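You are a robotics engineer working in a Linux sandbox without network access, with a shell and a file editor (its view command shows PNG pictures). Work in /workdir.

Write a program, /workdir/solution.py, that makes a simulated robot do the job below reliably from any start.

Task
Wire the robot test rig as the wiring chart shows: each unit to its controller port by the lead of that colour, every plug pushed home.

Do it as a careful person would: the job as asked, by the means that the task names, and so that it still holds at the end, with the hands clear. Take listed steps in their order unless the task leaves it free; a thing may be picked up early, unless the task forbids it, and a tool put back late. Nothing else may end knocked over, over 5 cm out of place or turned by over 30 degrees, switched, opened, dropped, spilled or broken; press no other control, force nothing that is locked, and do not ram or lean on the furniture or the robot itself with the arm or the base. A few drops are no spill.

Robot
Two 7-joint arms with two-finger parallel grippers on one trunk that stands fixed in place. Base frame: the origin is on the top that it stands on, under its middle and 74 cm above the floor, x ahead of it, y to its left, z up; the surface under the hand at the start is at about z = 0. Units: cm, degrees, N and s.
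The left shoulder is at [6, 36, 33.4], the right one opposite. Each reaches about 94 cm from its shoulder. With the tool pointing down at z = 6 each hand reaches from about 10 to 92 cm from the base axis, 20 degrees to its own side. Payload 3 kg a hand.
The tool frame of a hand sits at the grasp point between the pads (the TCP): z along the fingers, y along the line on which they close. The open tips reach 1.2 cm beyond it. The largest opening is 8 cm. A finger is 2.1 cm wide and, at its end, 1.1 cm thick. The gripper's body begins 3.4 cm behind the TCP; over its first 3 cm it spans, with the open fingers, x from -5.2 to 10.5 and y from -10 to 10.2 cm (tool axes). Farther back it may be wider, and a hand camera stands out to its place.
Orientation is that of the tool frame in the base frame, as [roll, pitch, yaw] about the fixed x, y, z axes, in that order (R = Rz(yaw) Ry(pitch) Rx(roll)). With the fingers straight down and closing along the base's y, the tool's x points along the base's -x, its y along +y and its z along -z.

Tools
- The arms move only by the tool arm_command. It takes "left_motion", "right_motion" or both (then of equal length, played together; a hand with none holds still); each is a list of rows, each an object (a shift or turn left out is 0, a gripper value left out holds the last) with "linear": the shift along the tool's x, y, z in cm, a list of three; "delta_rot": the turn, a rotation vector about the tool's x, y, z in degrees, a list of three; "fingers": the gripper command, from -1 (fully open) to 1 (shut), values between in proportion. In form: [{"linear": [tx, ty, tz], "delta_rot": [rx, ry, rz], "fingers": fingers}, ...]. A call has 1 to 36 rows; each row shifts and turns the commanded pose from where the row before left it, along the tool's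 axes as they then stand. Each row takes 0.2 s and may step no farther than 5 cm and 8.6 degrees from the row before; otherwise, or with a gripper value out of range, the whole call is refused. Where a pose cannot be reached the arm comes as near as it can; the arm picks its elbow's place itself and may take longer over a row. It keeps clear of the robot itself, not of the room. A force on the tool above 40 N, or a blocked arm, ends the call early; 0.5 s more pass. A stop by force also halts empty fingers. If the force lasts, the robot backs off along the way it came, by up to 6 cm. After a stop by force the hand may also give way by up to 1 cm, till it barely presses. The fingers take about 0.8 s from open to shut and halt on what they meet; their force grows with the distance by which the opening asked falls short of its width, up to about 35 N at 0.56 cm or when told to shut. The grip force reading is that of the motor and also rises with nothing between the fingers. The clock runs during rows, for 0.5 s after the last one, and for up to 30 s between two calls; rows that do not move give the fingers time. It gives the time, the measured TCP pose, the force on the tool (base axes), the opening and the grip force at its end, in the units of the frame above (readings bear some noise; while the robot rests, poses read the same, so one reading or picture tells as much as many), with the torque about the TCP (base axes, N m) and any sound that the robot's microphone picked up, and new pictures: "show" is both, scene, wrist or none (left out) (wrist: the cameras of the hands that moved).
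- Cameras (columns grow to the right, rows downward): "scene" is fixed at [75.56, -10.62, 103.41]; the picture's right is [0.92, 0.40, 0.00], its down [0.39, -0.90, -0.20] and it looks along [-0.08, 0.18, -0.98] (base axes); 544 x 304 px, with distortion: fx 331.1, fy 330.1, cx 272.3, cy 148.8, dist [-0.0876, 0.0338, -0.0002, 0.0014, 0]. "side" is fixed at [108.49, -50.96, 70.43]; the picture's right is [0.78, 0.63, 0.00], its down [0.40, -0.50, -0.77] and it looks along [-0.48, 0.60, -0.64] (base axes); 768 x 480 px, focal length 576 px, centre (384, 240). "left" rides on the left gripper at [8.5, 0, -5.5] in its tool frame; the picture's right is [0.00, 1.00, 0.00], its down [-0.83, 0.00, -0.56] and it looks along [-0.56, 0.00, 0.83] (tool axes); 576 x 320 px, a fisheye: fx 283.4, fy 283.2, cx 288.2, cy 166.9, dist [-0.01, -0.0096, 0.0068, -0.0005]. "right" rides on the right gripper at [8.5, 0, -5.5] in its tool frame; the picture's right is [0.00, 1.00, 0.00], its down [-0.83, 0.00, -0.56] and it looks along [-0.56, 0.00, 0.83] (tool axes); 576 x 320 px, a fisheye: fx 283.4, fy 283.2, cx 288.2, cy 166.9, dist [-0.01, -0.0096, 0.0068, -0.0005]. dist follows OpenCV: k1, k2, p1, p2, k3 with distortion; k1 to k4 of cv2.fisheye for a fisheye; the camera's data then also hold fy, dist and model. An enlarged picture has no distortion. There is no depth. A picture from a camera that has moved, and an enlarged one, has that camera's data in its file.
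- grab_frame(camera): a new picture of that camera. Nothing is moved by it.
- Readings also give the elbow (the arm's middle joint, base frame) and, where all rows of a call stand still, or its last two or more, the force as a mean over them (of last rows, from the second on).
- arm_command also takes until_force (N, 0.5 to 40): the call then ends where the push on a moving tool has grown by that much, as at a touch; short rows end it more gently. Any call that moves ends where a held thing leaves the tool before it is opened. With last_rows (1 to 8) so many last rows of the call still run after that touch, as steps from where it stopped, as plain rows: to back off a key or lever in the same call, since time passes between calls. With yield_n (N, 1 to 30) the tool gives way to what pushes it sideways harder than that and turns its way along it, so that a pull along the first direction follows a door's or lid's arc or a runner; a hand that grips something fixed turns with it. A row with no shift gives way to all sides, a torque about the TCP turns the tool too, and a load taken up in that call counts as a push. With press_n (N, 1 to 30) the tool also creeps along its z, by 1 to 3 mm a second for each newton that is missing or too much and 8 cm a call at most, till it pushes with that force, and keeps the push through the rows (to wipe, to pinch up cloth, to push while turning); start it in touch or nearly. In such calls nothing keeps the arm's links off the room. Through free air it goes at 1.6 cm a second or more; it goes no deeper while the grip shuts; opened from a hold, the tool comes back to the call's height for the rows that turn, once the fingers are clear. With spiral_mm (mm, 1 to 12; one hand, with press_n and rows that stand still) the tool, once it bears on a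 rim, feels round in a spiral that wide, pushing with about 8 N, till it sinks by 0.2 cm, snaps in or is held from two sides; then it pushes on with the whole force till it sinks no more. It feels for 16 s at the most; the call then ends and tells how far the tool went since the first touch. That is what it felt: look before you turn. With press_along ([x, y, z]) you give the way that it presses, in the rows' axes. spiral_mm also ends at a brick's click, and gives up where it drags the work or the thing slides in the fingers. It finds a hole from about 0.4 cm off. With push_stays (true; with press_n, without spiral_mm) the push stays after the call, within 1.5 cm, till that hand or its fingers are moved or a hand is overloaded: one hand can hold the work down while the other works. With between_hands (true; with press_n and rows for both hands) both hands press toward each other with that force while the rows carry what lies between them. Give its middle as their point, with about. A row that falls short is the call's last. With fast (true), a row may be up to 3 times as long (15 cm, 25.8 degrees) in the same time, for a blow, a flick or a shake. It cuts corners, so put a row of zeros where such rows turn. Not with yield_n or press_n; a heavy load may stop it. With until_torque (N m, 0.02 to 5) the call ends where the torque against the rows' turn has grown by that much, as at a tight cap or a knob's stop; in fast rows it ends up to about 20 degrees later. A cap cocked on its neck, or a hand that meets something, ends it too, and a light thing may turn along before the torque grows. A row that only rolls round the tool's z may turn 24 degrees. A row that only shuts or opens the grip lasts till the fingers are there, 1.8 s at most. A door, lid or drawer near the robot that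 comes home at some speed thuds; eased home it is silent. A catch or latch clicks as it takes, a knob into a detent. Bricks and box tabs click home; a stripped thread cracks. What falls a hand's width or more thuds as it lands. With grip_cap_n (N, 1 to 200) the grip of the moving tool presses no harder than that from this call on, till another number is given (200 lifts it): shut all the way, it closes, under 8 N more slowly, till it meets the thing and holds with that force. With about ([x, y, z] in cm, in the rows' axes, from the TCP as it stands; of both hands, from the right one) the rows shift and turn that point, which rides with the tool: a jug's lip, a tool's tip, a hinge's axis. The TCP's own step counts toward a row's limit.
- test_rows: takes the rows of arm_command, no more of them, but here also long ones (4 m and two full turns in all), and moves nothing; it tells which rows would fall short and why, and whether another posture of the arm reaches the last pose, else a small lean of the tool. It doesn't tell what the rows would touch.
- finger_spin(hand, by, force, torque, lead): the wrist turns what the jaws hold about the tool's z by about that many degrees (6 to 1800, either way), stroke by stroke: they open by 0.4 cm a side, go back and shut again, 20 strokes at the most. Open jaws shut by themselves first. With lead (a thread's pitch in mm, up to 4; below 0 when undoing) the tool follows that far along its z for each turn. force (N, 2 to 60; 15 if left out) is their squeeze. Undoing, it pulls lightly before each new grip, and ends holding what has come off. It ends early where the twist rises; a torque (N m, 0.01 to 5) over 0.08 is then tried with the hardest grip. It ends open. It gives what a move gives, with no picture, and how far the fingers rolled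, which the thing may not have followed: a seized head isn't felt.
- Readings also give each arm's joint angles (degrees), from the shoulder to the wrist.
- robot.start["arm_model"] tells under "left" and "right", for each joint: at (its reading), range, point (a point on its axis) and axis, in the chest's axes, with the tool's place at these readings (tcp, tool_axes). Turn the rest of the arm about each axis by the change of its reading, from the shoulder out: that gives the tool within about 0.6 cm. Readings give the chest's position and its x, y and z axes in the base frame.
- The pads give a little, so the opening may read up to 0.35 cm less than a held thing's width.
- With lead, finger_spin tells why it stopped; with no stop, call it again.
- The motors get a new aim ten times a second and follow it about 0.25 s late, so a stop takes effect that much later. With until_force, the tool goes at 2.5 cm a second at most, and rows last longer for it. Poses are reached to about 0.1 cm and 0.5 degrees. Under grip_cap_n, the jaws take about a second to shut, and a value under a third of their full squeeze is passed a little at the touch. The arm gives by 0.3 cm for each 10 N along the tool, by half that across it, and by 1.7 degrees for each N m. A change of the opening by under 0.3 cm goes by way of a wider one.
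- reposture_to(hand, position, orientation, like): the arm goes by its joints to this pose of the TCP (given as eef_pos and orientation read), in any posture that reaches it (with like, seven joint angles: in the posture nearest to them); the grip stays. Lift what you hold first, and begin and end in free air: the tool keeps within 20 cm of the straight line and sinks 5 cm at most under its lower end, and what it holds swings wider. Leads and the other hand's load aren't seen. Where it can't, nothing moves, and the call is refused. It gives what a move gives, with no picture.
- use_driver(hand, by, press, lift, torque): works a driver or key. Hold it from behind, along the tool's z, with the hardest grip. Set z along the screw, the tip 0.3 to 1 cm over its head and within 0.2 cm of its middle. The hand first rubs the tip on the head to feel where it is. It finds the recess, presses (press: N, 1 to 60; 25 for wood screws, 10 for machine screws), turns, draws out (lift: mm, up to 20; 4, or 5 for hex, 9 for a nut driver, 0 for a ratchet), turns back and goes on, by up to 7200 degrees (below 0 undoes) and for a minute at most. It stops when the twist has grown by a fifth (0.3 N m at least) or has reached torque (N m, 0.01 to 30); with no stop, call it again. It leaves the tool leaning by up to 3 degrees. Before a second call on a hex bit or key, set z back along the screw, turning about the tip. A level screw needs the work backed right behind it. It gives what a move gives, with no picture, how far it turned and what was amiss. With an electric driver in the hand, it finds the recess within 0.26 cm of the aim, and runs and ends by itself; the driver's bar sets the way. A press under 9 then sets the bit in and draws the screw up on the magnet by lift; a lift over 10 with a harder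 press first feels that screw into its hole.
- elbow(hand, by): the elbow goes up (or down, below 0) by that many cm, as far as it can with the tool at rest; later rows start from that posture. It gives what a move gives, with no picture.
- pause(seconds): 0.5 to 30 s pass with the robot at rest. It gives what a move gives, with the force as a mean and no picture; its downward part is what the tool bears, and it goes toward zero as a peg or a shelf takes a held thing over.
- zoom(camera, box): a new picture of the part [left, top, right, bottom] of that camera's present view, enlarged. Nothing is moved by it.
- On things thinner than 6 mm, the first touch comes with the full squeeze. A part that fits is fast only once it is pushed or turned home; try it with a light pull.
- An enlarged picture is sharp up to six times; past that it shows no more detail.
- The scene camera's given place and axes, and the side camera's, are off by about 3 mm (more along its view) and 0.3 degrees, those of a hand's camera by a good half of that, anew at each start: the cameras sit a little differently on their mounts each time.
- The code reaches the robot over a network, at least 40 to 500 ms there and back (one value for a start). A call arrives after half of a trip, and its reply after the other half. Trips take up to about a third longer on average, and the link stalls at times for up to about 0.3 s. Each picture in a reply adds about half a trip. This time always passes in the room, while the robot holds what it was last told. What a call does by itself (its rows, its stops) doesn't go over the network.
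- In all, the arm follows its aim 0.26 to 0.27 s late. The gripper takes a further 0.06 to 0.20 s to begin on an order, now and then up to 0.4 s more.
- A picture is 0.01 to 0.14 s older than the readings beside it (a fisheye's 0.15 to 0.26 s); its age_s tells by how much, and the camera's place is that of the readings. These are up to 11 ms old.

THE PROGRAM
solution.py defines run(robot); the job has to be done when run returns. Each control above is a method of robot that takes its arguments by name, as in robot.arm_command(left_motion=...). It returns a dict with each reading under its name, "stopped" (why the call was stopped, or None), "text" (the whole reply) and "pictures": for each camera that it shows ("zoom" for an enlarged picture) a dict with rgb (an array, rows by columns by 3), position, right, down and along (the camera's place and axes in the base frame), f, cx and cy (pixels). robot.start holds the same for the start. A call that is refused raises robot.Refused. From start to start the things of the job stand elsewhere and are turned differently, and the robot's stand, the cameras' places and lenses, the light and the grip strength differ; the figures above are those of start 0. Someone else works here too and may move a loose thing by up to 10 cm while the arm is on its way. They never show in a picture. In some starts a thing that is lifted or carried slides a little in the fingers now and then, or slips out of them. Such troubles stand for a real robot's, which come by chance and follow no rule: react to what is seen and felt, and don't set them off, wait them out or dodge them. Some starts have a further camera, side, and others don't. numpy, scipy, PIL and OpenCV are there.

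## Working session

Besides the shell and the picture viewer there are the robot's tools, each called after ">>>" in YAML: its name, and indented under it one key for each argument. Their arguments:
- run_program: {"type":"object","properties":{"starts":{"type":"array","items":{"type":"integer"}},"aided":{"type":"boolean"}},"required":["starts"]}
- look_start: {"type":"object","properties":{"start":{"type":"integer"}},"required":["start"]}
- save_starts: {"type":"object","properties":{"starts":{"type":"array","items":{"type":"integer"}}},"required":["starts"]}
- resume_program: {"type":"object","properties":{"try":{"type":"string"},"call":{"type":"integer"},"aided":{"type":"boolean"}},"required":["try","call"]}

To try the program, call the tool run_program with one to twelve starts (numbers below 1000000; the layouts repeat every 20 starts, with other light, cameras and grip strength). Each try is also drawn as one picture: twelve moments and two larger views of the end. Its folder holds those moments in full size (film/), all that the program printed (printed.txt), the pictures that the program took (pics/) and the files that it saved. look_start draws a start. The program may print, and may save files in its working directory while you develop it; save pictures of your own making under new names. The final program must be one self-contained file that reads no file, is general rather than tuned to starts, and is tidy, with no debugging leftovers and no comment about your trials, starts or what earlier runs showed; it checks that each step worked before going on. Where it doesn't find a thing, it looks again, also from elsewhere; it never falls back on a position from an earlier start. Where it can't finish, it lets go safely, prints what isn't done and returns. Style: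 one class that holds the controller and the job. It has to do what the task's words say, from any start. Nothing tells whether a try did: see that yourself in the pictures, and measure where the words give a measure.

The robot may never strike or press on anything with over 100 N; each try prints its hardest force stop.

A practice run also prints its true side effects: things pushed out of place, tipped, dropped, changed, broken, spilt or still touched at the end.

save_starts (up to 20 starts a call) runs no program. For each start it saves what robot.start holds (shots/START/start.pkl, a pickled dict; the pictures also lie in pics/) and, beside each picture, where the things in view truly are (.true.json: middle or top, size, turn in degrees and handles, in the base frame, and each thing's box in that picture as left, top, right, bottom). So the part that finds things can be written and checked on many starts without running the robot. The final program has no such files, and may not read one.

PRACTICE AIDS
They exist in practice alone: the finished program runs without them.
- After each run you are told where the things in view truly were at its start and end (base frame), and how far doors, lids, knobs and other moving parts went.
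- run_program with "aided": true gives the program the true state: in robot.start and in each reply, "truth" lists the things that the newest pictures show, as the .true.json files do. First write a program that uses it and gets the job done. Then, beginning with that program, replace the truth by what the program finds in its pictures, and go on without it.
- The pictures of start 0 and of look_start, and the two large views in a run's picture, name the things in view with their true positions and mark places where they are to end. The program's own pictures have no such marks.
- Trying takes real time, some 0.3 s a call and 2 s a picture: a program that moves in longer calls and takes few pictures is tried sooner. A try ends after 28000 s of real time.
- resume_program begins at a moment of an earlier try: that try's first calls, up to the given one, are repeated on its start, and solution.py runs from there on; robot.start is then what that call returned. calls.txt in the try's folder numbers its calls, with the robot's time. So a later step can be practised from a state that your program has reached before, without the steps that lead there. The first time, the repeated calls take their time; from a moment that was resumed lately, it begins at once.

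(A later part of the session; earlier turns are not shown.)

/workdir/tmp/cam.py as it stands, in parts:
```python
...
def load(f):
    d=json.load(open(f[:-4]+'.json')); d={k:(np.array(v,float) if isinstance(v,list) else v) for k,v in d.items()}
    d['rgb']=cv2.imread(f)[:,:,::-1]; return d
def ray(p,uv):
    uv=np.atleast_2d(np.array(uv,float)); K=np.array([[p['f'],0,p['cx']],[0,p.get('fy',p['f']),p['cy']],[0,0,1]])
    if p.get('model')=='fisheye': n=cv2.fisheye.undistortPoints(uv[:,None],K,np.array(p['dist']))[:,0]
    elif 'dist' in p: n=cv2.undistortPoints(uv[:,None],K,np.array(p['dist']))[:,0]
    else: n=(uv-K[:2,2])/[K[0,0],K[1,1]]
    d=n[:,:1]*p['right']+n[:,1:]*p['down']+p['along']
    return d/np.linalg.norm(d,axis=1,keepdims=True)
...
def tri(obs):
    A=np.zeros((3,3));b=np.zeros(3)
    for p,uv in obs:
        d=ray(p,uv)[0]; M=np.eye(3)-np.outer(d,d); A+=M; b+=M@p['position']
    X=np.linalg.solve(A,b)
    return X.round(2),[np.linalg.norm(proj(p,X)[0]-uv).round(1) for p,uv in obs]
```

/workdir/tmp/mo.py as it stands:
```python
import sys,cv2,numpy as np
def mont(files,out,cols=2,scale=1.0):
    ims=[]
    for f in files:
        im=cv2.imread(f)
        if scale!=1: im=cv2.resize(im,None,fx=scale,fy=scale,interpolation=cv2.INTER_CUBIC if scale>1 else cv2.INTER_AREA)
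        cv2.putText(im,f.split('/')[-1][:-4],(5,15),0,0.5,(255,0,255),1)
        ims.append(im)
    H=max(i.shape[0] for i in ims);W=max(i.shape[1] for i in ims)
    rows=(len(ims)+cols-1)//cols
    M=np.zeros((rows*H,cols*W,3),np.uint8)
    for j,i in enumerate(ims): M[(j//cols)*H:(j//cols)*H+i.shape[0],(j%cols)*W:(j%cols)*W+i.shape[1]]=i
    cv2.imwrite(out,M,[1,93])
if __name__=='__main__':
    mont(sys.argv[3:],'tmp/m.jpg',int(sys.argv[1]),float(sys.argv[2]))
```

>>> run_program:
  starts: [1,2,4,7,9,12,16,17,19,25,33,51]

```text
start 1: the program ran to its end; ended at 11 s after 6 calls; force stops 0; side effects: none; picture: runs/006_start1/film.png
truly, at the start (base frame, cm): red lead middle [56.0, 4.5, 0.3]; red plug middle [45.1, 1.6, 0.7], turned 90.0 degrees; red plug middle [45.1, 7.4, 0.7], turned 90.0 degrees; yellow lead middle [64.8, -21.8, 0.3]; yellow plug middle [54.2, -25.5, 0.7], turned 94.0 degrees; yellow plug middle [53.7, -19.7, 0.7], turned 94.0 degrees; blue lead middle [56.1, 16.9, 0.3]; blue plug middle [46.2, 11.0, 0.7], turned 106.0 degrees; blue plug middle [44.6, 16.6, 0.7], turned 106.0 degrees; white lead middle [55.5, -17.6, 0.3]; white plug middle [44.0, -20.8, 0.7], turned 67.0 degrees; white plug middle [46.3, -15.5, 0.7], turned 67.0 degrees; green lead middle [62.3, 25.7, 0.3]; green plug middle [51.7, 21.9, 0.7], turned 95.0 degrees; green plug middle [51.2, 27.7, 0.7], turned 95.0 degrees; purple lead middle [64.6, -37.4, 0.3]
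truly, at the end (base frame, cm): red lead middle [56.0, 4.5, 0.3]; red plug middle [45.1, 1.6, 0.7], turned 90.0 degrees; red plug middle [45.1, 7.4, 0.7], turned 90.0 degrees; yellow lead middle [64.8, -21.8, 0.3]; yellow plug middle [54.2, -25.5, 0.7], turned 94.0 degrees; yellow plug middle [53.7, -19.7, 0.7], turned 94.0 degrees; blue lead middle [56.1, 16.9, 0.3]; blue plug middle [46.2, 11.0, 0.7], turned 106.0 degrees; blue plug middle [44.6, 16.6, 0.7], turned 106.0 degrees; white lead middle [55.5, -17.6, 0.3]; white plug middle [44.0, -20.8, 0.7], turned 67.0 degrees; white plug middle [46.3, -15.5, 0.7], turned 67.0 degrees; green lead middle [62.3, 25.7, 0.3]; green plug middle [51.7, 21.9, 0.7], turned 95.0 degrees; green plug middle [51.2, 27.7, 0.7], turned 95.0 degrees; purple lead middle [64.6, -37.4, 0.3]

start 2: the program ran to its end; ended at 11 s after 6 calls; force stops 0; side effects: none; picture: runs/006_start2/film.png
truly, at the start (base frame, cm): red lead middle [67.1, 9.3, 0.4]; red plug middle [57.0, 4.6, 0.6], turned 101.0 degrees; red plug middle [55.7, 10.2, 0.6], turned 98.0 degrees; yellow lead middle [64.2, -21.1, 0.4]; yellow plug middle [53.4, -17.7, 0.7], turned 57.0 degrees; yellow plug middle [56.6, -12.8, 0.6], turned 57.0 degrees; blue lead middle [72.1, 13.5, 0.4]; blue plug middle [60.7, 15.4, 0.7], turned 69.0 degrees; blue plug middle [63.1, 20.7, 0.7], turned 65.0 degrees; white lead middle [67.9, -3.4, 0.3]; white plug middle [56.8, -6.5, 0.7], turned 91.0 degrees; white plug middle [56.7, -0.7, 0.7], turned 91.0 degrees; green lead middle [77.0, 28.5, 0.1]; green plug middle [66.0, 26.4, 0.7], turned 86.0 degrees; green plug middle [66.3, 32.1, 0.7], turned 86.0 degrees; purple lead middle [72.7, -25.2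, 0.3]
truly, at the end (base frame, cm): red lead middle [67.1, 9.3, 0.4]; red plug middle [57.0, 4.6, 0.6], turned 101.0 degrees; red plug middle [55.7, 10.2, 0.6], turned 98.0 degrees; yellow lead middle [64.2, -21.1, 0.4]; yellow plug middle [53.4, -17.7, 0.7], turned 57.0 degrees; yellow plug middle [56.6, -12.8, 0.6], turned 57.0 degrees; blue lead middle [72.1, 13.5, 0.4]; blue plug middle [60.7, 15.4, 0.7], turned 69.0 degrees; blue plug middle [63.1, 20.7, 0.7], turned 65.0 degrees; white lead middle [67.9, -3.4, 0.3]; white plug middle [56.8, -6.5, 0.7], turned 91.0 degrees; white plug middle [56.7, -0.7, 0.7], turned 91.0 degrees; green lead middle [77.0, 28.5, 0.1]; green plug middle [66.0, 26.4, 0.7], turned 86.0 degrees; green plug middle [66.3, 32.1, 0.7], turned 86.0 degrees; purple lead middle [72.7, -25.2, 0.3]

start 4: the program ran to its end; ended at 11 s after 6 calls; force stops 0; side effects: none; picture: runs/006_start4/film.png
truly, at the start (base frame, cm): red lead middle [61.2, 11.1, 0.3]; red plug middle [50.4, 7.7, 0.7], turned 93.0 degrees; red plug middle [50.2, 13.5, 0.7], turned 93.0 degrees; yellow lead middle [62.9, -21.5, 0.4]; yellow plug middle [51.9, -19.4, 0.6], turned 64.0 degrees; yellow plug middle [54.2, -14.1, 0.7], turned 65.0 degrees; blue lead middle [61.3, 22.8, 0.4]; blue plug middle [50.0, 18.9, 0.6], turned 99.0 degrees; blue plug middle [50.5, 24.9, 0.7], turned 97.0 degrees; white lead middle [67.3, -3.3, 0.3]; white plug middle [55.8, -4.2, 0.7], turned 80.0 degrees; white plug middle [56.8, 1.5, 0.7], turned 80.0 degrees; green lead middle [70.2, 27.4, 0.3]; green plug middle [58.9, 26.8, 0.7], turned 76.0 degrees; green plug middle [60.5, 33.6, 0.7], turned 73.0 degrees; purple lead middle [64.5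, -24.0, 0.5]
truly, at the end (base frame, cm): red lead middle [61.2, 11.1, 0.3]; red plug middle [50.4, 7.7, 0.7], turned 93.0 degrees; red plug middle [50.2, 13.5, 0.7], turned 93.0 degrees; yellow lead middle [62.9, -21.5, 0.4]; yellow plug middle [51.9, -19.4, 0.6], turned 64.0 degrees; yellow plug middle [54.2, -14.1, 0.7], turned 65.0 degrees; blue lead middle [61.3, 22.8, 0.4]; blue plug middle [50.0, 18.9, 0.6], turned 99.0 degrees; blue plug middle [50.5, 24.9, 0.7], turned 97.0 degrees; white lead middle [67.3, -3.3, 0.3]; white plug middle [55.8, -4.2, 0.7], turned 80.0 degrees; white plug middle [56.8, 1.5, 0.7], turned 80.0 degrees; green lead middle [70.2, 27.4, 0.3]; green plug middle [58.9, 26.8, 0.7], turned 76.0 degrees; green plug middle [60.5, 33.6, 0.7], turned 73.0 degrees; purple lead middle [64.5, -24.0, 0.5]

start 7: the program ran to its end; ended at 11 s after 6 calls; force stops 0; side effects: none; picture: runs/006_start7/film.png
truly, at the start (base frame, cm): red lead middle [51.3, 5.8, 0.3]; red plug middle [40.0, 6.2, 0.7], turned 73.0 degrees; red plug middle [41.7, 11.8, 0.7], turned 73.0 degrees; yellow lead middle [53.0, -13.0, 0.3]; yellow plug middle [43.5, -18.6, 0.7], turned 101.0 degrees; yellow plug middle [41.5, -13.0, 0.7], turned 106.0 degrees; blue lead middle [58.1, 15.8, 0.3]; blue plug middle [46.9, 18.0, 0.7], turned 64.0 degrees; blue plug middle [49.4, 23.2, 0.7], turned 64.0 degrees; white lead middle [56.9, -10.5, 0.4]; white plug middle [45.7, -7.3, 0.7], turned 63.0 degrees; white plug middle [49.0, -2.4, 0.7], turned 61.0 degrees; green lead middle [50.4, 30.6, 0.3]; green plug middle [40.2, 25.7, 0.7], turned 100.0 degrees; green plug middle [39.2, 31.4, 0.7], turned 100.0 degrees; purple lead middle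 [61.5, -27.1, 0.3]
truly, at the end (base frame, cm): red lead middle [51.3, 5.8, 0.3]; red plug middle [40.0, 6.2, 0.7], turned 73.0 degrees; red plug middle [41.7, 11.8, 0.7], turned 73.0 degrees; yellow lead middle [53.0, -13.0, 0.3]; yellow plug middle [43.5, -18.6, 0.7], turned 101.0 degrees; yellow plug middle [41.5, -13.0, 0.7], turned 106.0 degrees; blue lead middle [58.1, 15.8, 0.3]; blue plug middle [46.9, 18.0, 0.7], turned 64.0 degrees; blue plug middle [49.4, 23.2, 0.7], turned 64.0 degrees; white lead middle [56.9, -10.5, 0.4]; white plug middle [45.7, -7.3, 0.7], turned 63.0 degrees; white plug middle [49.0, -2.4, 0.7], turned 61.0 degrees; green lead middle [50.4, 30.6, 0.3]; green plug middle [40.2, 25.7, 0.7], turned 100.0 degrees; green plug middle [39.2, 31.4, 0.7], turned 100.0 degrees; purple lead middle [61.5, -27.1, 0.3]

start 9: the program ran to its end; ended at 10 s after 6 calls; force stops 0; side effects: none; picture: runs/006_start9/film.png
truly, at the start (base frame, cm): red lead middle [61.2, 25.8, 0.3]; red plug middle [50.9, 21.3, 0.7], turned 98.0 degrees; red plug middle [50.0, 27.1, 0.7], turned 98.0 degrees; yellow lead middle [66.9, 3.9, 0.3]; yellow plug middle [58.3, -3.5, 0.7], turned 116.0 degrees; yellow plug middle [55.8, 1.8, 0.7], turned 116.0 degrees; blue lead middle [68.2, 36.0, 0.3]; blue plug middle [58.3, 30.2, 0.7], turned 106.0 degrees; blue plug middle [56.7, 35.8, 0.7], turned 106.0 degrees; white lead middle [63.0, 12.9, 0.3]; white plug middle [51.6, 10.9, 0.7], turned 85.0 degrees; white plug middle [52.1, 16.7, 0.7], turned 85.0 degrees; green lead middle [59.5, 46.9, 0.3]; green plug middle [48.2, 46.8, 0.7], turned 75.0 degrees; green plug middle [49.7, 52.4, 0.7], turned 75.0 degrees; purple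 lead middle [68.2, -9.0, 0.3]
truly, at the end (base frame, cm): red lead middle [61.2, 25.8, 0.3]; red plug middle [50.9, 21.3, 0.7], turned 98.0 degrees; red plug middle [50.0, 27.1, 0.7], turned 98.0 degrees; yellow lead middle [66.9, 3.9, 0.3]; yellow plug middle [58.3, -3.5, 0.7], turned 116.0 degrees; yellow plug middle [55.8, 1.8, 0.7], turned 116.0 degrees; blue lead middle [68.2, 36.0, 0.3]; blue plug middle [58.3, 30.2, 0.7], turned 106.0 degrees; blue plug middle [56.7, 35.8, 0.7], turned 106.0 degrees; white lead middle [63.0, 12.9, 0.3]; white plug middle [51.6, 10.9, 0.7], turned 85.0 degrees; white plug middle [52.1, 16.7, 0.7], turned 85.0 degrees; green lead middle [59.5, 46.9, 0.3]; green plug middle [48.2, 46.8, 0.7], turned 75.0 degrees; green plug middle [49.7, 52.4, 0.7], turned 75.0 degrees; purple lead middle [68.2, -9.0, 0.3]

start 12: the program ran to its end; ended at 9 s after 6 calls; force stops 0; side effects: none; picture: runs/006_start12/film.png
truly, at the start (base frame, cm): red lead middle [50.0, -4.4, 0.4]; red plug middle [39.3, -1.6, 0.7], turned 62.0 degrees; red plug middle [41.8, 3.5, 0.7], turned 60.0 degrees; yellow lead middle [52.0, -21.4, 0.3]; yellow plug middle [41.1, -24.4, 0.7], turned 91.0 degrees; yellow plug middle [41.1, -18.6, 0.7], turned 91.0 degrees; blue lead middle [52.1, 9.2, 0.3]; blue plug middle [41.0, 12.2, 0.7], turned 60.0 degrees; blue plug middle [43.9, 17.2, 0.7], turned 60.0 degrees; white lead middle [57.7, -5.4, 0.4]; white plug middle [47.4, -9.4, 0.7], turned 95.0 degrees; white plug middle [46.0, -4.5, 1.1], turned 99.0 degrees; green lead middle [58.5, 29.0, 0.3]; green plug middle [48.0, 24.9, 0.7], turned 96.0 degrees; green plug middle [47.3, 30.7, 0.7], turned 96.0 degrees; purple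 lead middle [54.2, -37.8, 0.3]
truly, at the end (base frame, cm): red lead middle [50.0, -4.4, 0.4]; red plug middle [39.3, -1.6, 0.7], turned 62.0 degrees; red plug middle [41.8, 3.5, 0.7], turned 60.0 degrees; yellow lead middle [52.0, -21.4, 0.3]; yellow plug middle [41.1, -24.4, 0.7], turned 91.0 degrees; yellow plug middle [41.1, -18.6, 0.7], turned 91.0 degrees; blue lead middle [52.1, 9.2, 0.3]; blue plug middle [41.0, 12.2, 0.7], turned 60.0 degrees; blue plug middle [43.9, 17.2, 0.7], turned 60.0 degrees; white lead middle [57.7, -5.4, 0.4]; white plug middle [47.4, -9.4, 0.7], turned 95.0 degrees; white plug middle [46.0, -4.5, 1.1], turned 99.0 degrees; green lead middle [58.5, 29.0, 0.3]; green plug middle [48.0, 24.9, 0.7], turned 96.0 degrees; green plug middle [47.3, 30.7, 0.7], turned 96.0 degrees; purple lead middle [54.2, -37.8, 0.3]

start 16: the program ran to its end; ended at 11 s after 6 calls; force stops 0; side effects: none; picture: runs/006_start16/film.png
truly, at the start (base frame, cm): red lead middle [65.2, 15.2, 0.6]; red plug middle [56.9, 21.4, 0.8], turned -117.0 degrees; red plug middle [57.5, 23.1, 0.6], turned -144.0 degrees; yellow lead middle [61.2, -1.1, 0.3]; yellow plug middle [51.8, -7.4, 0.7], turned 109.0 degrees; yellow plug middle [49.9, -2.0, 0.7], turned 109.0 degrees; blue lead middle [63.6, 31.9, 0.3]; blue plug middle [53.4, 27.8, 0.7], turned 105.0 degrees; blue plug middle [51.9, 33.4, 0.7], turned 105.0 degrees; white lead middle [63.9, 9.2, 0.3]; white plug middle [54.1, 3.1, 0.7], turned 109.0 degrees; white plug middle [52.9, 7.5, 0.7], turned 115.0 degrees; green lead middle [75.3, 35.6, 0.2]; green plug middle [64.1, 37.5, 0.7], turned 66.0 degrees; green plug middle [66.5, 42.8, 0.7], turned 66.0 degrees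; purple lead middle [70.9, -18.3, 0.3]
truly, at the end (base frame, cm): red lead middle [65.2, 15.2, 0.6]; red plug middle [56.9, 21.4, 0.8], turned -117.0 degrees; red plug middle [57.5, 23.1, 0.6], turned -144.0 degrees; yellow lead middle [61.2, -1.1, 0.3]; yellow plug middle [51.8, -7.4, 0.7], turned 109.0 degrees; yellow plug middle [49.9, -2.0, 0.7], turned 109.0 degrees; blue lead middle [63.6, 31.9, 0.3]; blue plug middle [53.4, 27.8, 0.7], turned 105.0 degrees; blue plug middle [51.9, 33.4, 0.7], turned 105.0 degrees; white lead middle [63.9, 9.2, 0.3]; white plug middle [54.1, 3.1, 0.7], turned 109.0 degrees; white plug middle [52.9, 7.5, 0.7], turned 115.0 degrees; green lead middle [75.3, 35.6, 0.2]; green plug middle [64.1, 37.5, 0.7], turned 66.0 degrees; green plug middle [66.5, 42.8, 0.7], turned 66.0 degrees; purple lead middle [70.9, -18.3, 0.3]

start 17: the program ran to its end; ended at 10 s after 6 calls; force stops 0; side effects: none; picture: runs/006_start17/film.png
truly, at the start (base frame, cm): red lead middle [65.3, 1.3, 0.4]; red plug middle [54.9, 0.3, 0.7], turned 77.0 degrees; red plug middle [54.2, 6.4, 0.7], turned 76.0 degrees; yellow lead middle [61.7, -17.3, 0.3]; yellow plug middle [53.0, -24.6, 0.7], turned 115.0 degrees; yellow plug middle [50.5, -19.4, 0.7], turned 115.0 degrees; blue lead middle [73.3, 4.4, 0.4]; blue plug middle [62.0, 3.0, 0.7], turned 83.0 degrees; blue plug middle [62.6, 8.8, 0.7], turned 81.0 degrees; white lead middle [63.3, -5.8, 0.4]; white plug middle [53.6, -12.9, 0.7], turned 117.0 degrees; white plug middle [52.4, -7.0, 0.7], turned 115.0 degrees; green lead middle [61.5, 23.1, 0.3]; green plug middle [50.3, 24.0, 0.7], turned 71.0 degrees; green plug middle [52.2, 29.4, 0.7], turned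 71.0 degrees; purple lead middle [68.4, -37.2, 0.3]
truly, at the end (base frame, cm): red lead middle [65.3, 1.3, 0.4]; red plug middle [54.9, 0.3, 0.7], turned 77.0 degrees; red plug middle [54.2, 6.4, 0.7], turned 76.0 degrees; yellow lead middle [61.7, -17.3, 0.3]; yellow plug middle [53.0, -24.6, 0.7], turned 115.0 degrees; yellow plug middle [50.5, -19.4, 0.7], turned 115.0 degrees; blue lead middle [73.3, 4.4, 0.4]; blue plug middle [62.0, 3.0, 0.7], turned 83.0 degrees; blue plug middle [62.6, 8.8, 0.7], turned 81.0 degrees; white lead middle [63.3, -5.8, 0.4]; white plug middle [53.6, -12.9, 0.7], turned 117.0 degrees; white plug middle [52.4, -7.0, 0.7], turned 115.0 degrees; green lead middle [61.5, 23.1, 0.3]; green plug middle [50.3, 24.0, 0.7], turned 71.0 degrees; green plug middle [52.2, 29.4, 0.7], turned 71.0 degrees; purple lead middle [68.4, -37.2, 0.3]

start 19: the program ran to its end; ended at 9 s after 6 calls; force stops 0; side effects: none; picture: runs/006_start19/film.png
truly, at the start (base frame, cm): red lead middle [63.6, 26.7, 0.3]; red plug middle [53.2, 22.5, 0.7], turned 98.0 degrees; red plug middle [52.3, 28.2, 0.7], turned 98.0 degrees; yellow lead middle [71.8, -2.8, 0.3]; yellow plug middle [60.5, -2.1, 0.7], turned 72.0 degrees; yellow plug middle [62.3, 3.4, 0.7], turned 72.0 degrees; blue lead middle [69.9, 33.9, 0.3]; blue plug middle [58.5, 32.2, 0.7], turned 86.0 degrees; blue plug middle [59.2, 37.9, 0.7], turned 83.0 degrees; white lead middle [67.8, 17.5, 0.3]; white plug middle [58.5, 10.6, 0.7], turned 112.0 degrees; white plug middle [56.4, 16.0, 0.7], turned 112.0 degrees; green lead middle [60.6, 41.8, 0.3]; green plug middle [49.1, 43.8, 0.7], turned 57.0 degrees; green plug middle [52.2, 48.7, 0.7],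 turned 57.0 degrees; purple lead middle [62.6, -11.5, 0.3]
truly, at the end (base frame, cm): red lead middle [63.6, 26.7, 0.3]; red plug middle [53.2, 22.5, 0.7], turned 98.0 degrees; red plug middle [52.3, 28.2, 0.7], turned 98.0 degrees; yellow lead middle [71.8, -2.8, 0.3]; yellow plug middle [60.5, -2.1, 0.7], turned 72.0 degrees; yellow plug middle [62.3, 3.4, 0.7], turned 72.0 degrees; blue lead middle [69.9, 33.9, 0.3]; blue plug middle [58.5, 32.2, 0.7], turned 86.0 degrees; blue plug middle [59.2, 37.9, 0.7], turned 83.0 degrees; white lead middle [67.8, 17.5, 0.3]; white plug middle [58.5, 10.6, 0.7], turned 112.0 degrees; white plug middle [56.4, 16.0, 0.7], turned 112.0 degrees; green lead middle [60.6, 41.8, 0.3]; green plug middle [49.1, 43.8, 0.7], turned 57.0 degrees; green plug middle [52.2, 48.7, 0.7], turned 57.0 degrees; purple lead middle [62.6, -11.5, 0.3]

start 25: the program ran to its end; ended at 9 s after 6 calls; force stops 0; side effects: none; picture: runs/006_start25/film.png
truly, at the start (base frame, cm): red lead middle [60.4, -3.4, 0.5]; red plug middle [49.7, 0.0, 0.7], turned 58.0 degrees; red plug middle [52.9, 5.1, 0.7], turned 54.0 degrees; yellow lead middle [56.5, -22.6, 0.3]; yellow plug middle [45.7, -26.0, 0.7], turned 93.0 degrees; yellow plug middle [45.4, -20.2, 0.7], turned 93.0 degrees; blue lead middle [54.6, 7.7, 0.5]; blue plug middle [43.8, 6.0, 0.7], turned 91.0 degrees; blue plug middle [43.7, 11.8, 0.7], turned 91.0 degrees; white lead middle [57.1, -2.7, 0.4]; white plug middle [49.6, -11.5, 0.6], turned 125.0 degrees; white plug middle [46.4, -6.7, 0.6], turned 125.0 degrees; green lead middle [58.8, 20.8, 0.3]; green plug middle [48.2, 24.8, 0.7], turned 54.0 degrees; green plug middle [51.6, 29.5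, 0.7], turned 54.0 degrees; purple lead middle [64.9, -35.6, 0.3]
truly, at the end (base frame, cm): red lead middle [60.4, -3.4, 0.5]; red plug middle [49.7, 0.0, 0.7], turned 58.0 degrees; red plug middle [52.9, 5.1, 0.7], turned 54.0 degrees; yellow lead middle [56.5, -22.6, 0.3]; yellow plug middle [45.7, -26.0, 0.7], turned 93.0 degrees; yellow plug middle [45.4, -20.2, 0.7], turned 93.0 degrees; blue lead middle [54.6, 7.7, 0.5]; blue plug middle [43.8, 6.0, 0.7], turned 91.0 degrees; blue plug middle [43.7, 11.8, 0.7], turned 91.0 degrees; white lead middle [57.1, -2.7, 0.4]; white plug middle [49.6, -11.5, 0.6], turned 125.0 degrees; white plug middle [46.4, -6.7, 0.6], turned 125.0 degrees; green lead middle [58.8, 20.8, 0.3]; green plug middle [48.2, 24.8, 0.7], turned 54.0 degrees; green plug middle [51.6, 29.5, 0.7], turned 54.0 degrees; purple lead middle [64.9, -35.6, 0.3]

start 33: the program ran to its end; ended at 9 s after 6 calls; force stops 0; side effects: none; picture: runs/006_start33/film.png
truly, at the start (base frame, cm): red lead middle [68.6, 7.7, 0.3]; red plug middle [57.5, 5.5, 0.7], turned 87.0 degrees; red plug middle [57.8, 11.3, 0.7], turned 86.0 degrees; yellow lead middle [63.9, -19.0, 0.3]; yellow plug middle [52.7, -20.6, 0.7], turned 83.0 degrees; yellow plug middle [53.4, -14.9, 0.7], turned 83.0 degrees; blue lead middle [58.9, 3.7, 0.3]; blue plug middle [48.2, 7.9, 0.7], turned 54.0 degrees; blue plug middle [51.6, 12.6, 0.7], turned 54.0 degrees; white lead middle [60.7, -5.6, 0.3]; white plug middle [49.2, -5.5, 0.7], turned 75.0 degrees; white plug middle [50.7, 0.1, 0.7], turned 75.0 degrees; green lead middle [64.6, 26.6, 0.3]; green plug middle [53.4, 25.2, 0.7], turned 82.0 degrees; green plug middle [54.2,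 30.9, 0.7], turned 82.0 degrees; purple lead middle [63.3, -32.5, 0.3]
truly, at the end (base frame, cm): red lead middle [68.6, 7.7, 0.3]; red plug middle [57.5, 5.5, 0.7], turned 87.0 degrees; red plug middle [57.8, 11.3, 0.7], turned 86.0 degrees; yellow lead middle [63.9, -19.0, 0.3]; yellow plug middle [52.7, -20.6, 0.7], turned 83.0 degrees; yellow plug middle [53.4, -14.9, 0.7], turned 83.0 degrees; blue lead middle [58.9, 3.7, 0.3]; blue plug middle [48.2, 7.9, 0.7], turned 54.0 degrees; blue plug middle [51.6, 12.6, 0.7], turned 54.0 degrees; white lead middle [60.7, -5.6, 0.3]; white plug middle [49.2, -5.5, 0.7], turned 75.0 degrees; white plug middle [50.7, 0.1, 0.7], turned 75.0 degrees; green lead middle [64.6, 26.6, 0.3]; green plug middle [53.4, 25.2, 0.7], turned 82.0 degrees; green plug middle [54.2, 30.9, 0.7], turned 82.0 degrees; purple lead middle [63.3, -32.5, 0.3]

start 51: the program ran to its end; ended at 9 s after 6 calls; force stops 0; side effects: none; picture: runs/006_start51/film.png
truly, at the start (base frame, cm): red lead middle [59.0, -2.5, 0.3]; red plug middle [47.7, -2.2, 0.7], turned 74.0 degrees; red plug middle [49.1, 2.3, 0.7], turned 81.0 degrees; yellow lead middle [65.5, -12.5, 0.2]; yellow plug middle [54.7, -15.9, 0.7], turned 93.0 degrees; yellow plug middle [54.5, -10.1, 0.7], turned 93.0 degrees; blue lead middle [53.7, 6.0, 0.3]; blue plug middle [42.2, 5.8, 0.7], turned 78.0 degrees; blue plug middle [43.6, 11.4, 0.7], turned 76.0 degrees; white lead middle [55.4, -13.2, 0.5]; white plug middle [44.1, -11.9, 0.7], turned 68.0 degrees; white plug middle [46.2, -6.5, 0.7], turned 68.0 degrees; green lead middle [56.6, 30.0, 0.3]; green plug middle [47.9, 22.8, 0.7], turned 115.0 degrees; green plug middle [45.4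, 28.1, 0.7], turned 115.0 degrees; purple lead middle [64.4, -23.8, 0.3]
truly, at the end (base frame, cm): red lead middle [59.0, -2.5, 0.3]; red plug middle [47.7, -2.2, 0.7], turned 74.0 degrees; red plug middle [49.1, 2.3, 0.7], turned 81.0 degrees; yellow lead middle [65.5, -12.5, 0.2]; yellow plug middle [54.7, -15.9, 0.7], turned 93.0 degrees; yellow plug middle [54.5, -10.1, 0.7], turned 93.0 degrees; blue lead middle [53.7, 6.0, 0.3]; blue plug middle [42.2, 5.8, 0.7], turned 78.0 degrees; blue plug middle [43.6, 11.4, 0.7], turned 76.0 degrees; white lead middle [55.4, -13.2, 0.5]; white plug middle [44.1, -11.9, 0.7], turned 68.0 degrees; white plug middle [46.2, -6.5, 0.7], turned 68.0 degrees; green lead middle [56.6, 30.0, 0.3]; green plug middle [47.9, 22.8, 0.7], turned 115.0 degrees; green plug middle [45.4, 28.1, 0.7], turned 115.0 degrees; purple lead middle [64.4, -23.8, 0.3]
```

```bash
cd /workdir; ls runs/006_start1 runs/006_start1/pics; cat runs/006_start1/log.txt; grep -l STOP runs/006*/log.txt; python3 tmp/mo.py 4 0.8 $(for r in runs/006_start{1,7,9,16,19,33}; do ls $r/pics/00[1-3]_{left,right}.png 2>/dev/null; done)
```

```text
runs/006_start1:
calls.txt
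film
film.png
log.txt
pics
printed.txt
solution.py

runs/006_start1/pics:
000_left.json
000_left.png
000_right.json
000_right.png
000_scene.json
000_scene.png
000_side.json
000_side.png
001_left.json
001_left.png
001_right.json
001_right.png
003_zoom.json
003_zoom.png
004_zoom.json
004_zoom.png
006_right.json
006_right.png
007_zoom.json
007_zoom.png
left 6.2 [62.04, 28.0, 30.01] [179.9, -4.7, -0.1] q [1.0, 2.7, 7.3, 121.4, -1.2, 51.3, -171.1] elbow [15.67, 34.59, 64.32] F [1.2, -0.8, -0.1] w 7.97 []
right 6.2 [61.99, -14.06, 29.91] [179.8, -5.1, -0.2] q [13.2, 8.6, 9.0, 113.9, -4.3, 53.0, -155.3] elbow [18.34, -31.5, 63.4] F [0.0, 0.7, -0.4] w 8.0 []
left 10.1 [58.08, 48.31, 31.94] [179.9, 0.1, -0.1] q [-9.5, -1.3, -3.7, 122.0, 0.0, 59.4, -193.4] elbow [13.25, 38.01, 64.96] F [-0.4, 0.8, 0.0] w 7.97 []
right 10.1 [65.69, -1.21, 35.57] [180.0, 22.2, -0.2] q [22.1, 52.8, 13.3, 32.8, 1.1, 114.1, -147.6] elbow [33.07, -22.94, 46.21] F [-0.5, -0.3, 1.0] w 8.0 []
```

View /workdir/tmp/m.jpg

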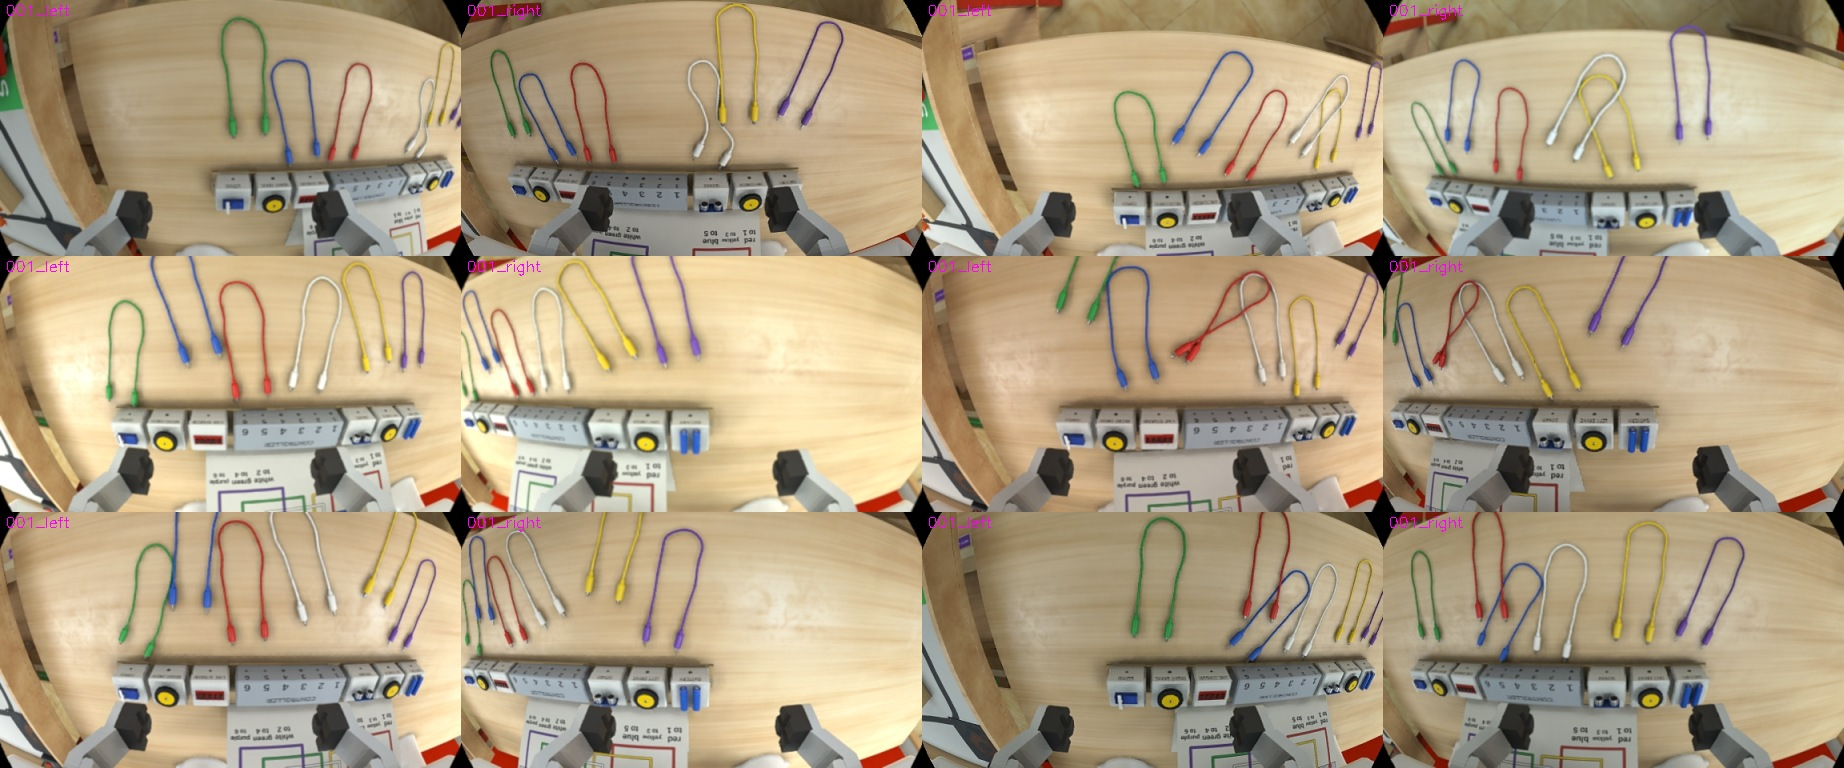

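```bash
cd /workdir
python3 tmp/mo.py 4 0.8 $(for r in runs/006_start{1,7,9,16,19,33,2,12}; do ls $r/pics/007_zoom.png 2>/dev/null; done)
```

```text
(no output)
```

View /workdir/tmp/m.jpg

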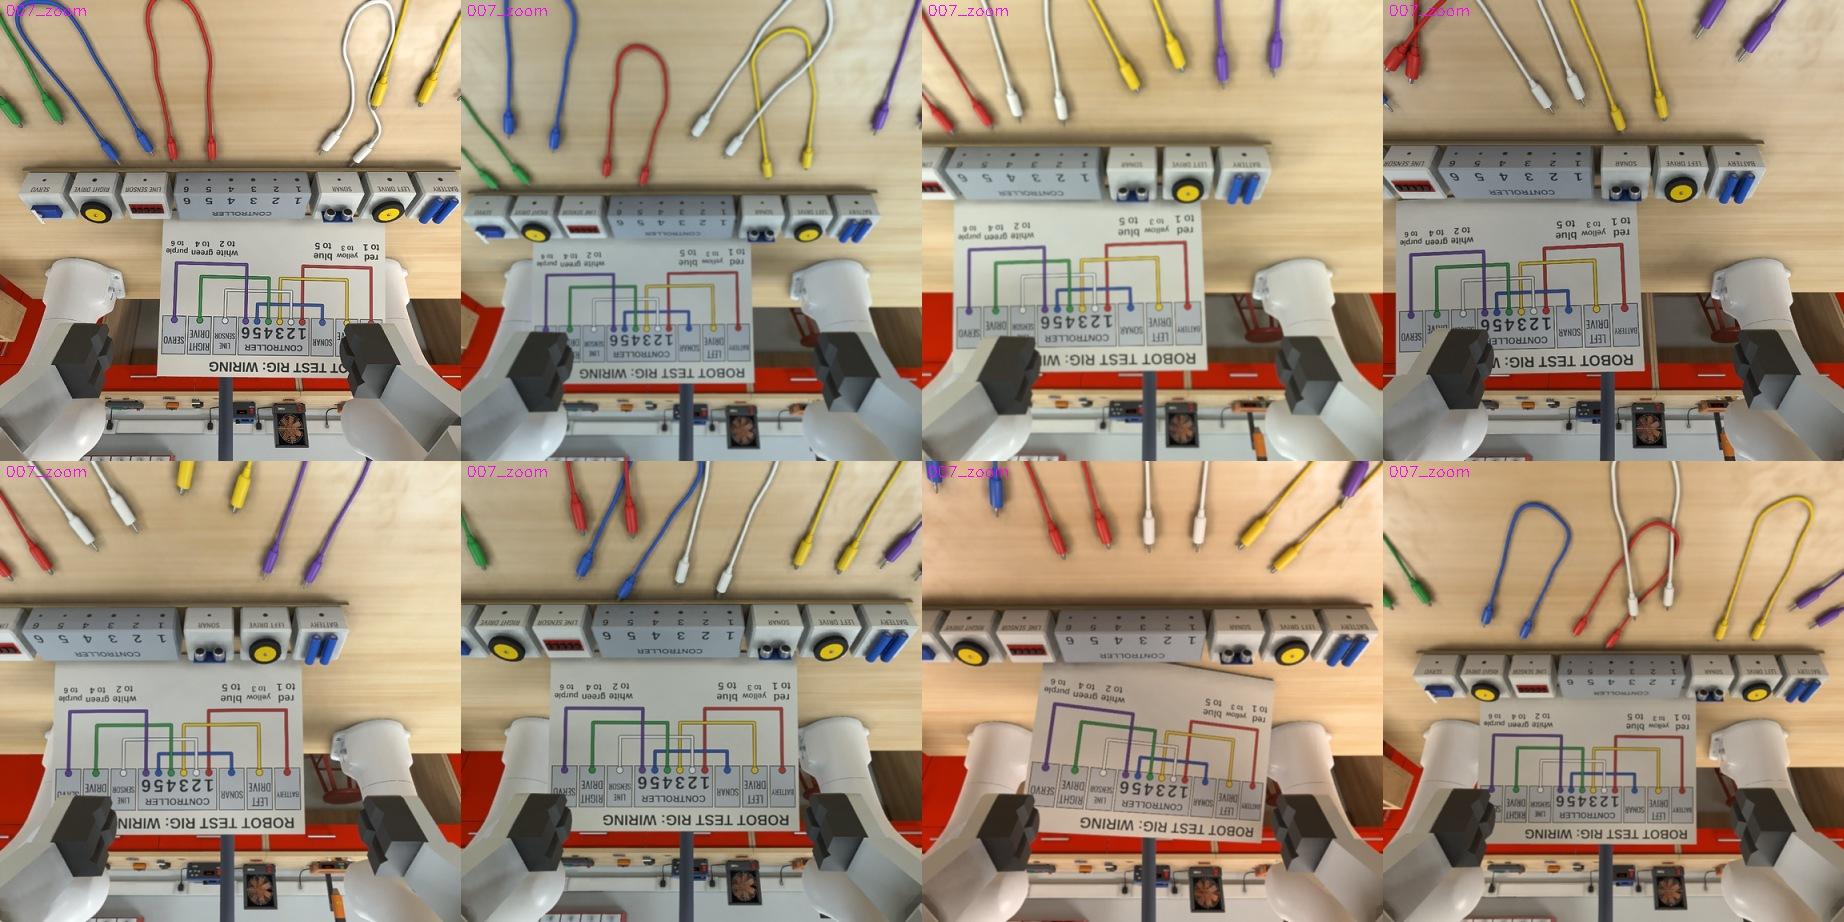

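```bash
cd /workdir; python3 - <<'E'
import cv2
a=cv2.imread('runs/006_start33/pics/007_zoom.png')[240:480,90:440]
b=cv2.imread('runs/006_start33/pics/000_side.png')
print(b.shape)
cv2.imwrite('tmp/a.png',cv2.resize(a,None,fx=3,fy=3,interpolation=cv2.INTER_CUBIC))
cv2.imwrite('tmp/b.png',b)
E
python3 tmp/mo.py 2 1 tmp/a.png tmp/b.png
```

```text
(480, 768, 3)
```

View /workdir/tmp/m.jpg

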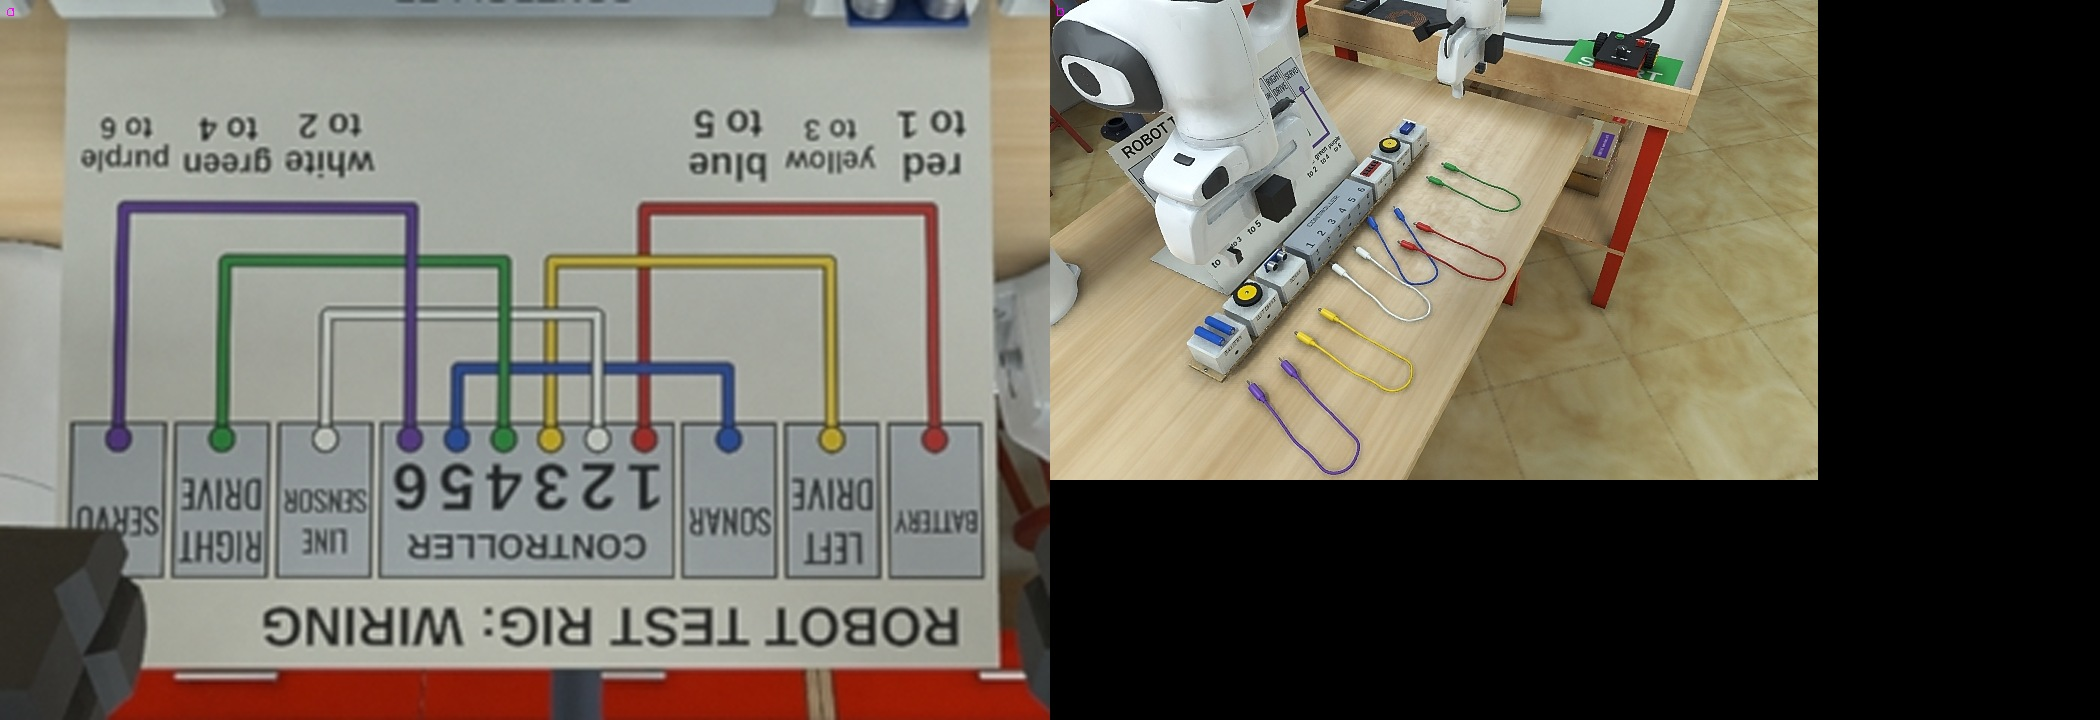

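```bash
cd /workdir; cat > tmp/t.py <<'E'
import sys; sys.path.insert(0,'tmp')
from cam import *
z=load('runs/006_start33/pics/007_zoom.png'); s=load('runs/006_start33/pics/000_side.png'); s13=load('shots/13/pics/000_side.png')
Z=lambda u,v:((u+.5)/3-.5+90,(v+.5)/3-.5+240)
print('purple dot',tri([(z,Z(118,439)),(s,(1301-1050,89)),(s13,(1368-768,176))]))
print('purple corner',tri([(z,Z(123,208)),(s,(1327-1050,135)),(s13,(1340-768,230))]))
print('red dot',tri([(z,Z(934,439)),(s13,(1203-768,111))]))
print('red corner',tri([(z,Z(932,209)),(s13,(1185-768,157))]))
print('top corner',tri([(z,Z(999,667)),(s,(1107-1050,153)),(s13,(1208-768,60))]))
p0=np.array(tri([(z,Z(118,439)),(s,(1301-1050,89)),(s13,(1368-768,176))])[0]);p1=tri([(z,Z(123,208)),(s,(1327-1050,135)),(s13,(1340-768,230))])[0];p2=tri([(z,Z(934,439)),(s13,(1203-768,111))])[0]
n=np.cross(p1-p0,p2-p0);n/=np.linalg.norm(n);print(n)
def onp(uv):
    d=ray(z,uv)[0];return (z['position']+d*((p0-z['position'])@n)/(d@n)).round(2)
for u in (118,221,324,409,456,503,550,597,644,728,831,934): print(onp(Z(u,439)),end='')
print(onp(Z(999,667)),onp(Z(990,30)),onp(Z(68,30)),onp(Z(600,369)),onp(Z(600,420)))
# wheels
for st in (33,9,16,7):
    L=load(f'runs/006_start{st}/pics/001_left.png');R=load(f'runs/006_start{st}/pics/001_right.png')
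    o=[]
    for p in (L,R):
        im=p['rgb'].astype(float); m=((im[...,2]<0.42*im[...,1])&(im[...,1]>0.7*im[...,0])&(im[...,0]>120)).astype(np.uint8)
        n_,lab,stt,c=cv2.connectedComponentsWithStats(m)
        c=[c[i] for i in range(1,n_) if stt[i,4]>20 and 0.5<stt[i,2]/stt[i,3]<2 and stt[i,4]>.55*stt[i,2]*stt[i,3] and c[i][1]>195 and c[i][1]<290]
        o.append(sorted(c,key=lambda a:a[0]))
    print(st,[len(a) for a in o],[tri([(L,a),(R,b)]) for a,b in zip(*o)])
E
python3 tmp/t.py
```

```text
purple dot (array([25.44, 20.25, 17.94]), [np.float64(0.8), np.float64(1.9), np.float64(2.6)])
purple corner (array([30.65, 19.91,  8.93]), [np.float64(1.8), np.float64(2.5), np.float64(2.7)])
red dot (array([ 24.83, -16.49,  17.84]), [np.float64(1.4), np.float64(0.9)])
red corner (array([ 30.15, -16.48,   9.07]), [np.float64(2.2), np.float64(1.4)])
top corner (array([ 20.86, -19.12,  26.6 ]), [np.float64(2.1), np.float64(3.1), np.float64(2.0)])
[-0.86532482  0.01573066 -0.50096457]
[25.48 20.19 17.88][25.4  15.61 17.86][25.33 11.03 17.83][25.28  7.23 17.81][25.24  5.13 17.8 ][25.21  3.02 17.79][25.18  0.92 17.78][25.15 -1.19 17.77][25.11 -3.31 17.76][25.06 -7.09 17.75][ 24.98 -11.74  17.72][ 24.91 -16.41  17.7 ][ 19.8  -19.18  26.44] [ 34.2  -19.27   1.57] [34.73 22.78  1.98] [26.71 -1.33 15.07] [25.57 -1.33 17.04]
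33 [2, 2] [(array([42.7 , 24.94,  7.03]), [np.float64(0.7), np.float64(0.6)]), (array([ 42.71, -20.59,   7.09]), [np.float64(0.4), np.float64(0.6)])]
9 [2, 1] [(array([ 379.45, -104.57,  365.98]), [np.float64(0.3), np.float64(0.3)])]
16 [2, 1] [(array([424.68, -59.11, 418.25]), [np.float64(0.5), np.float64(0.5)])]
7 [1, 2] [(array([32.97, 25.06,  7.04]), [np.float64(0.1), np.float64(0.1)])]
```

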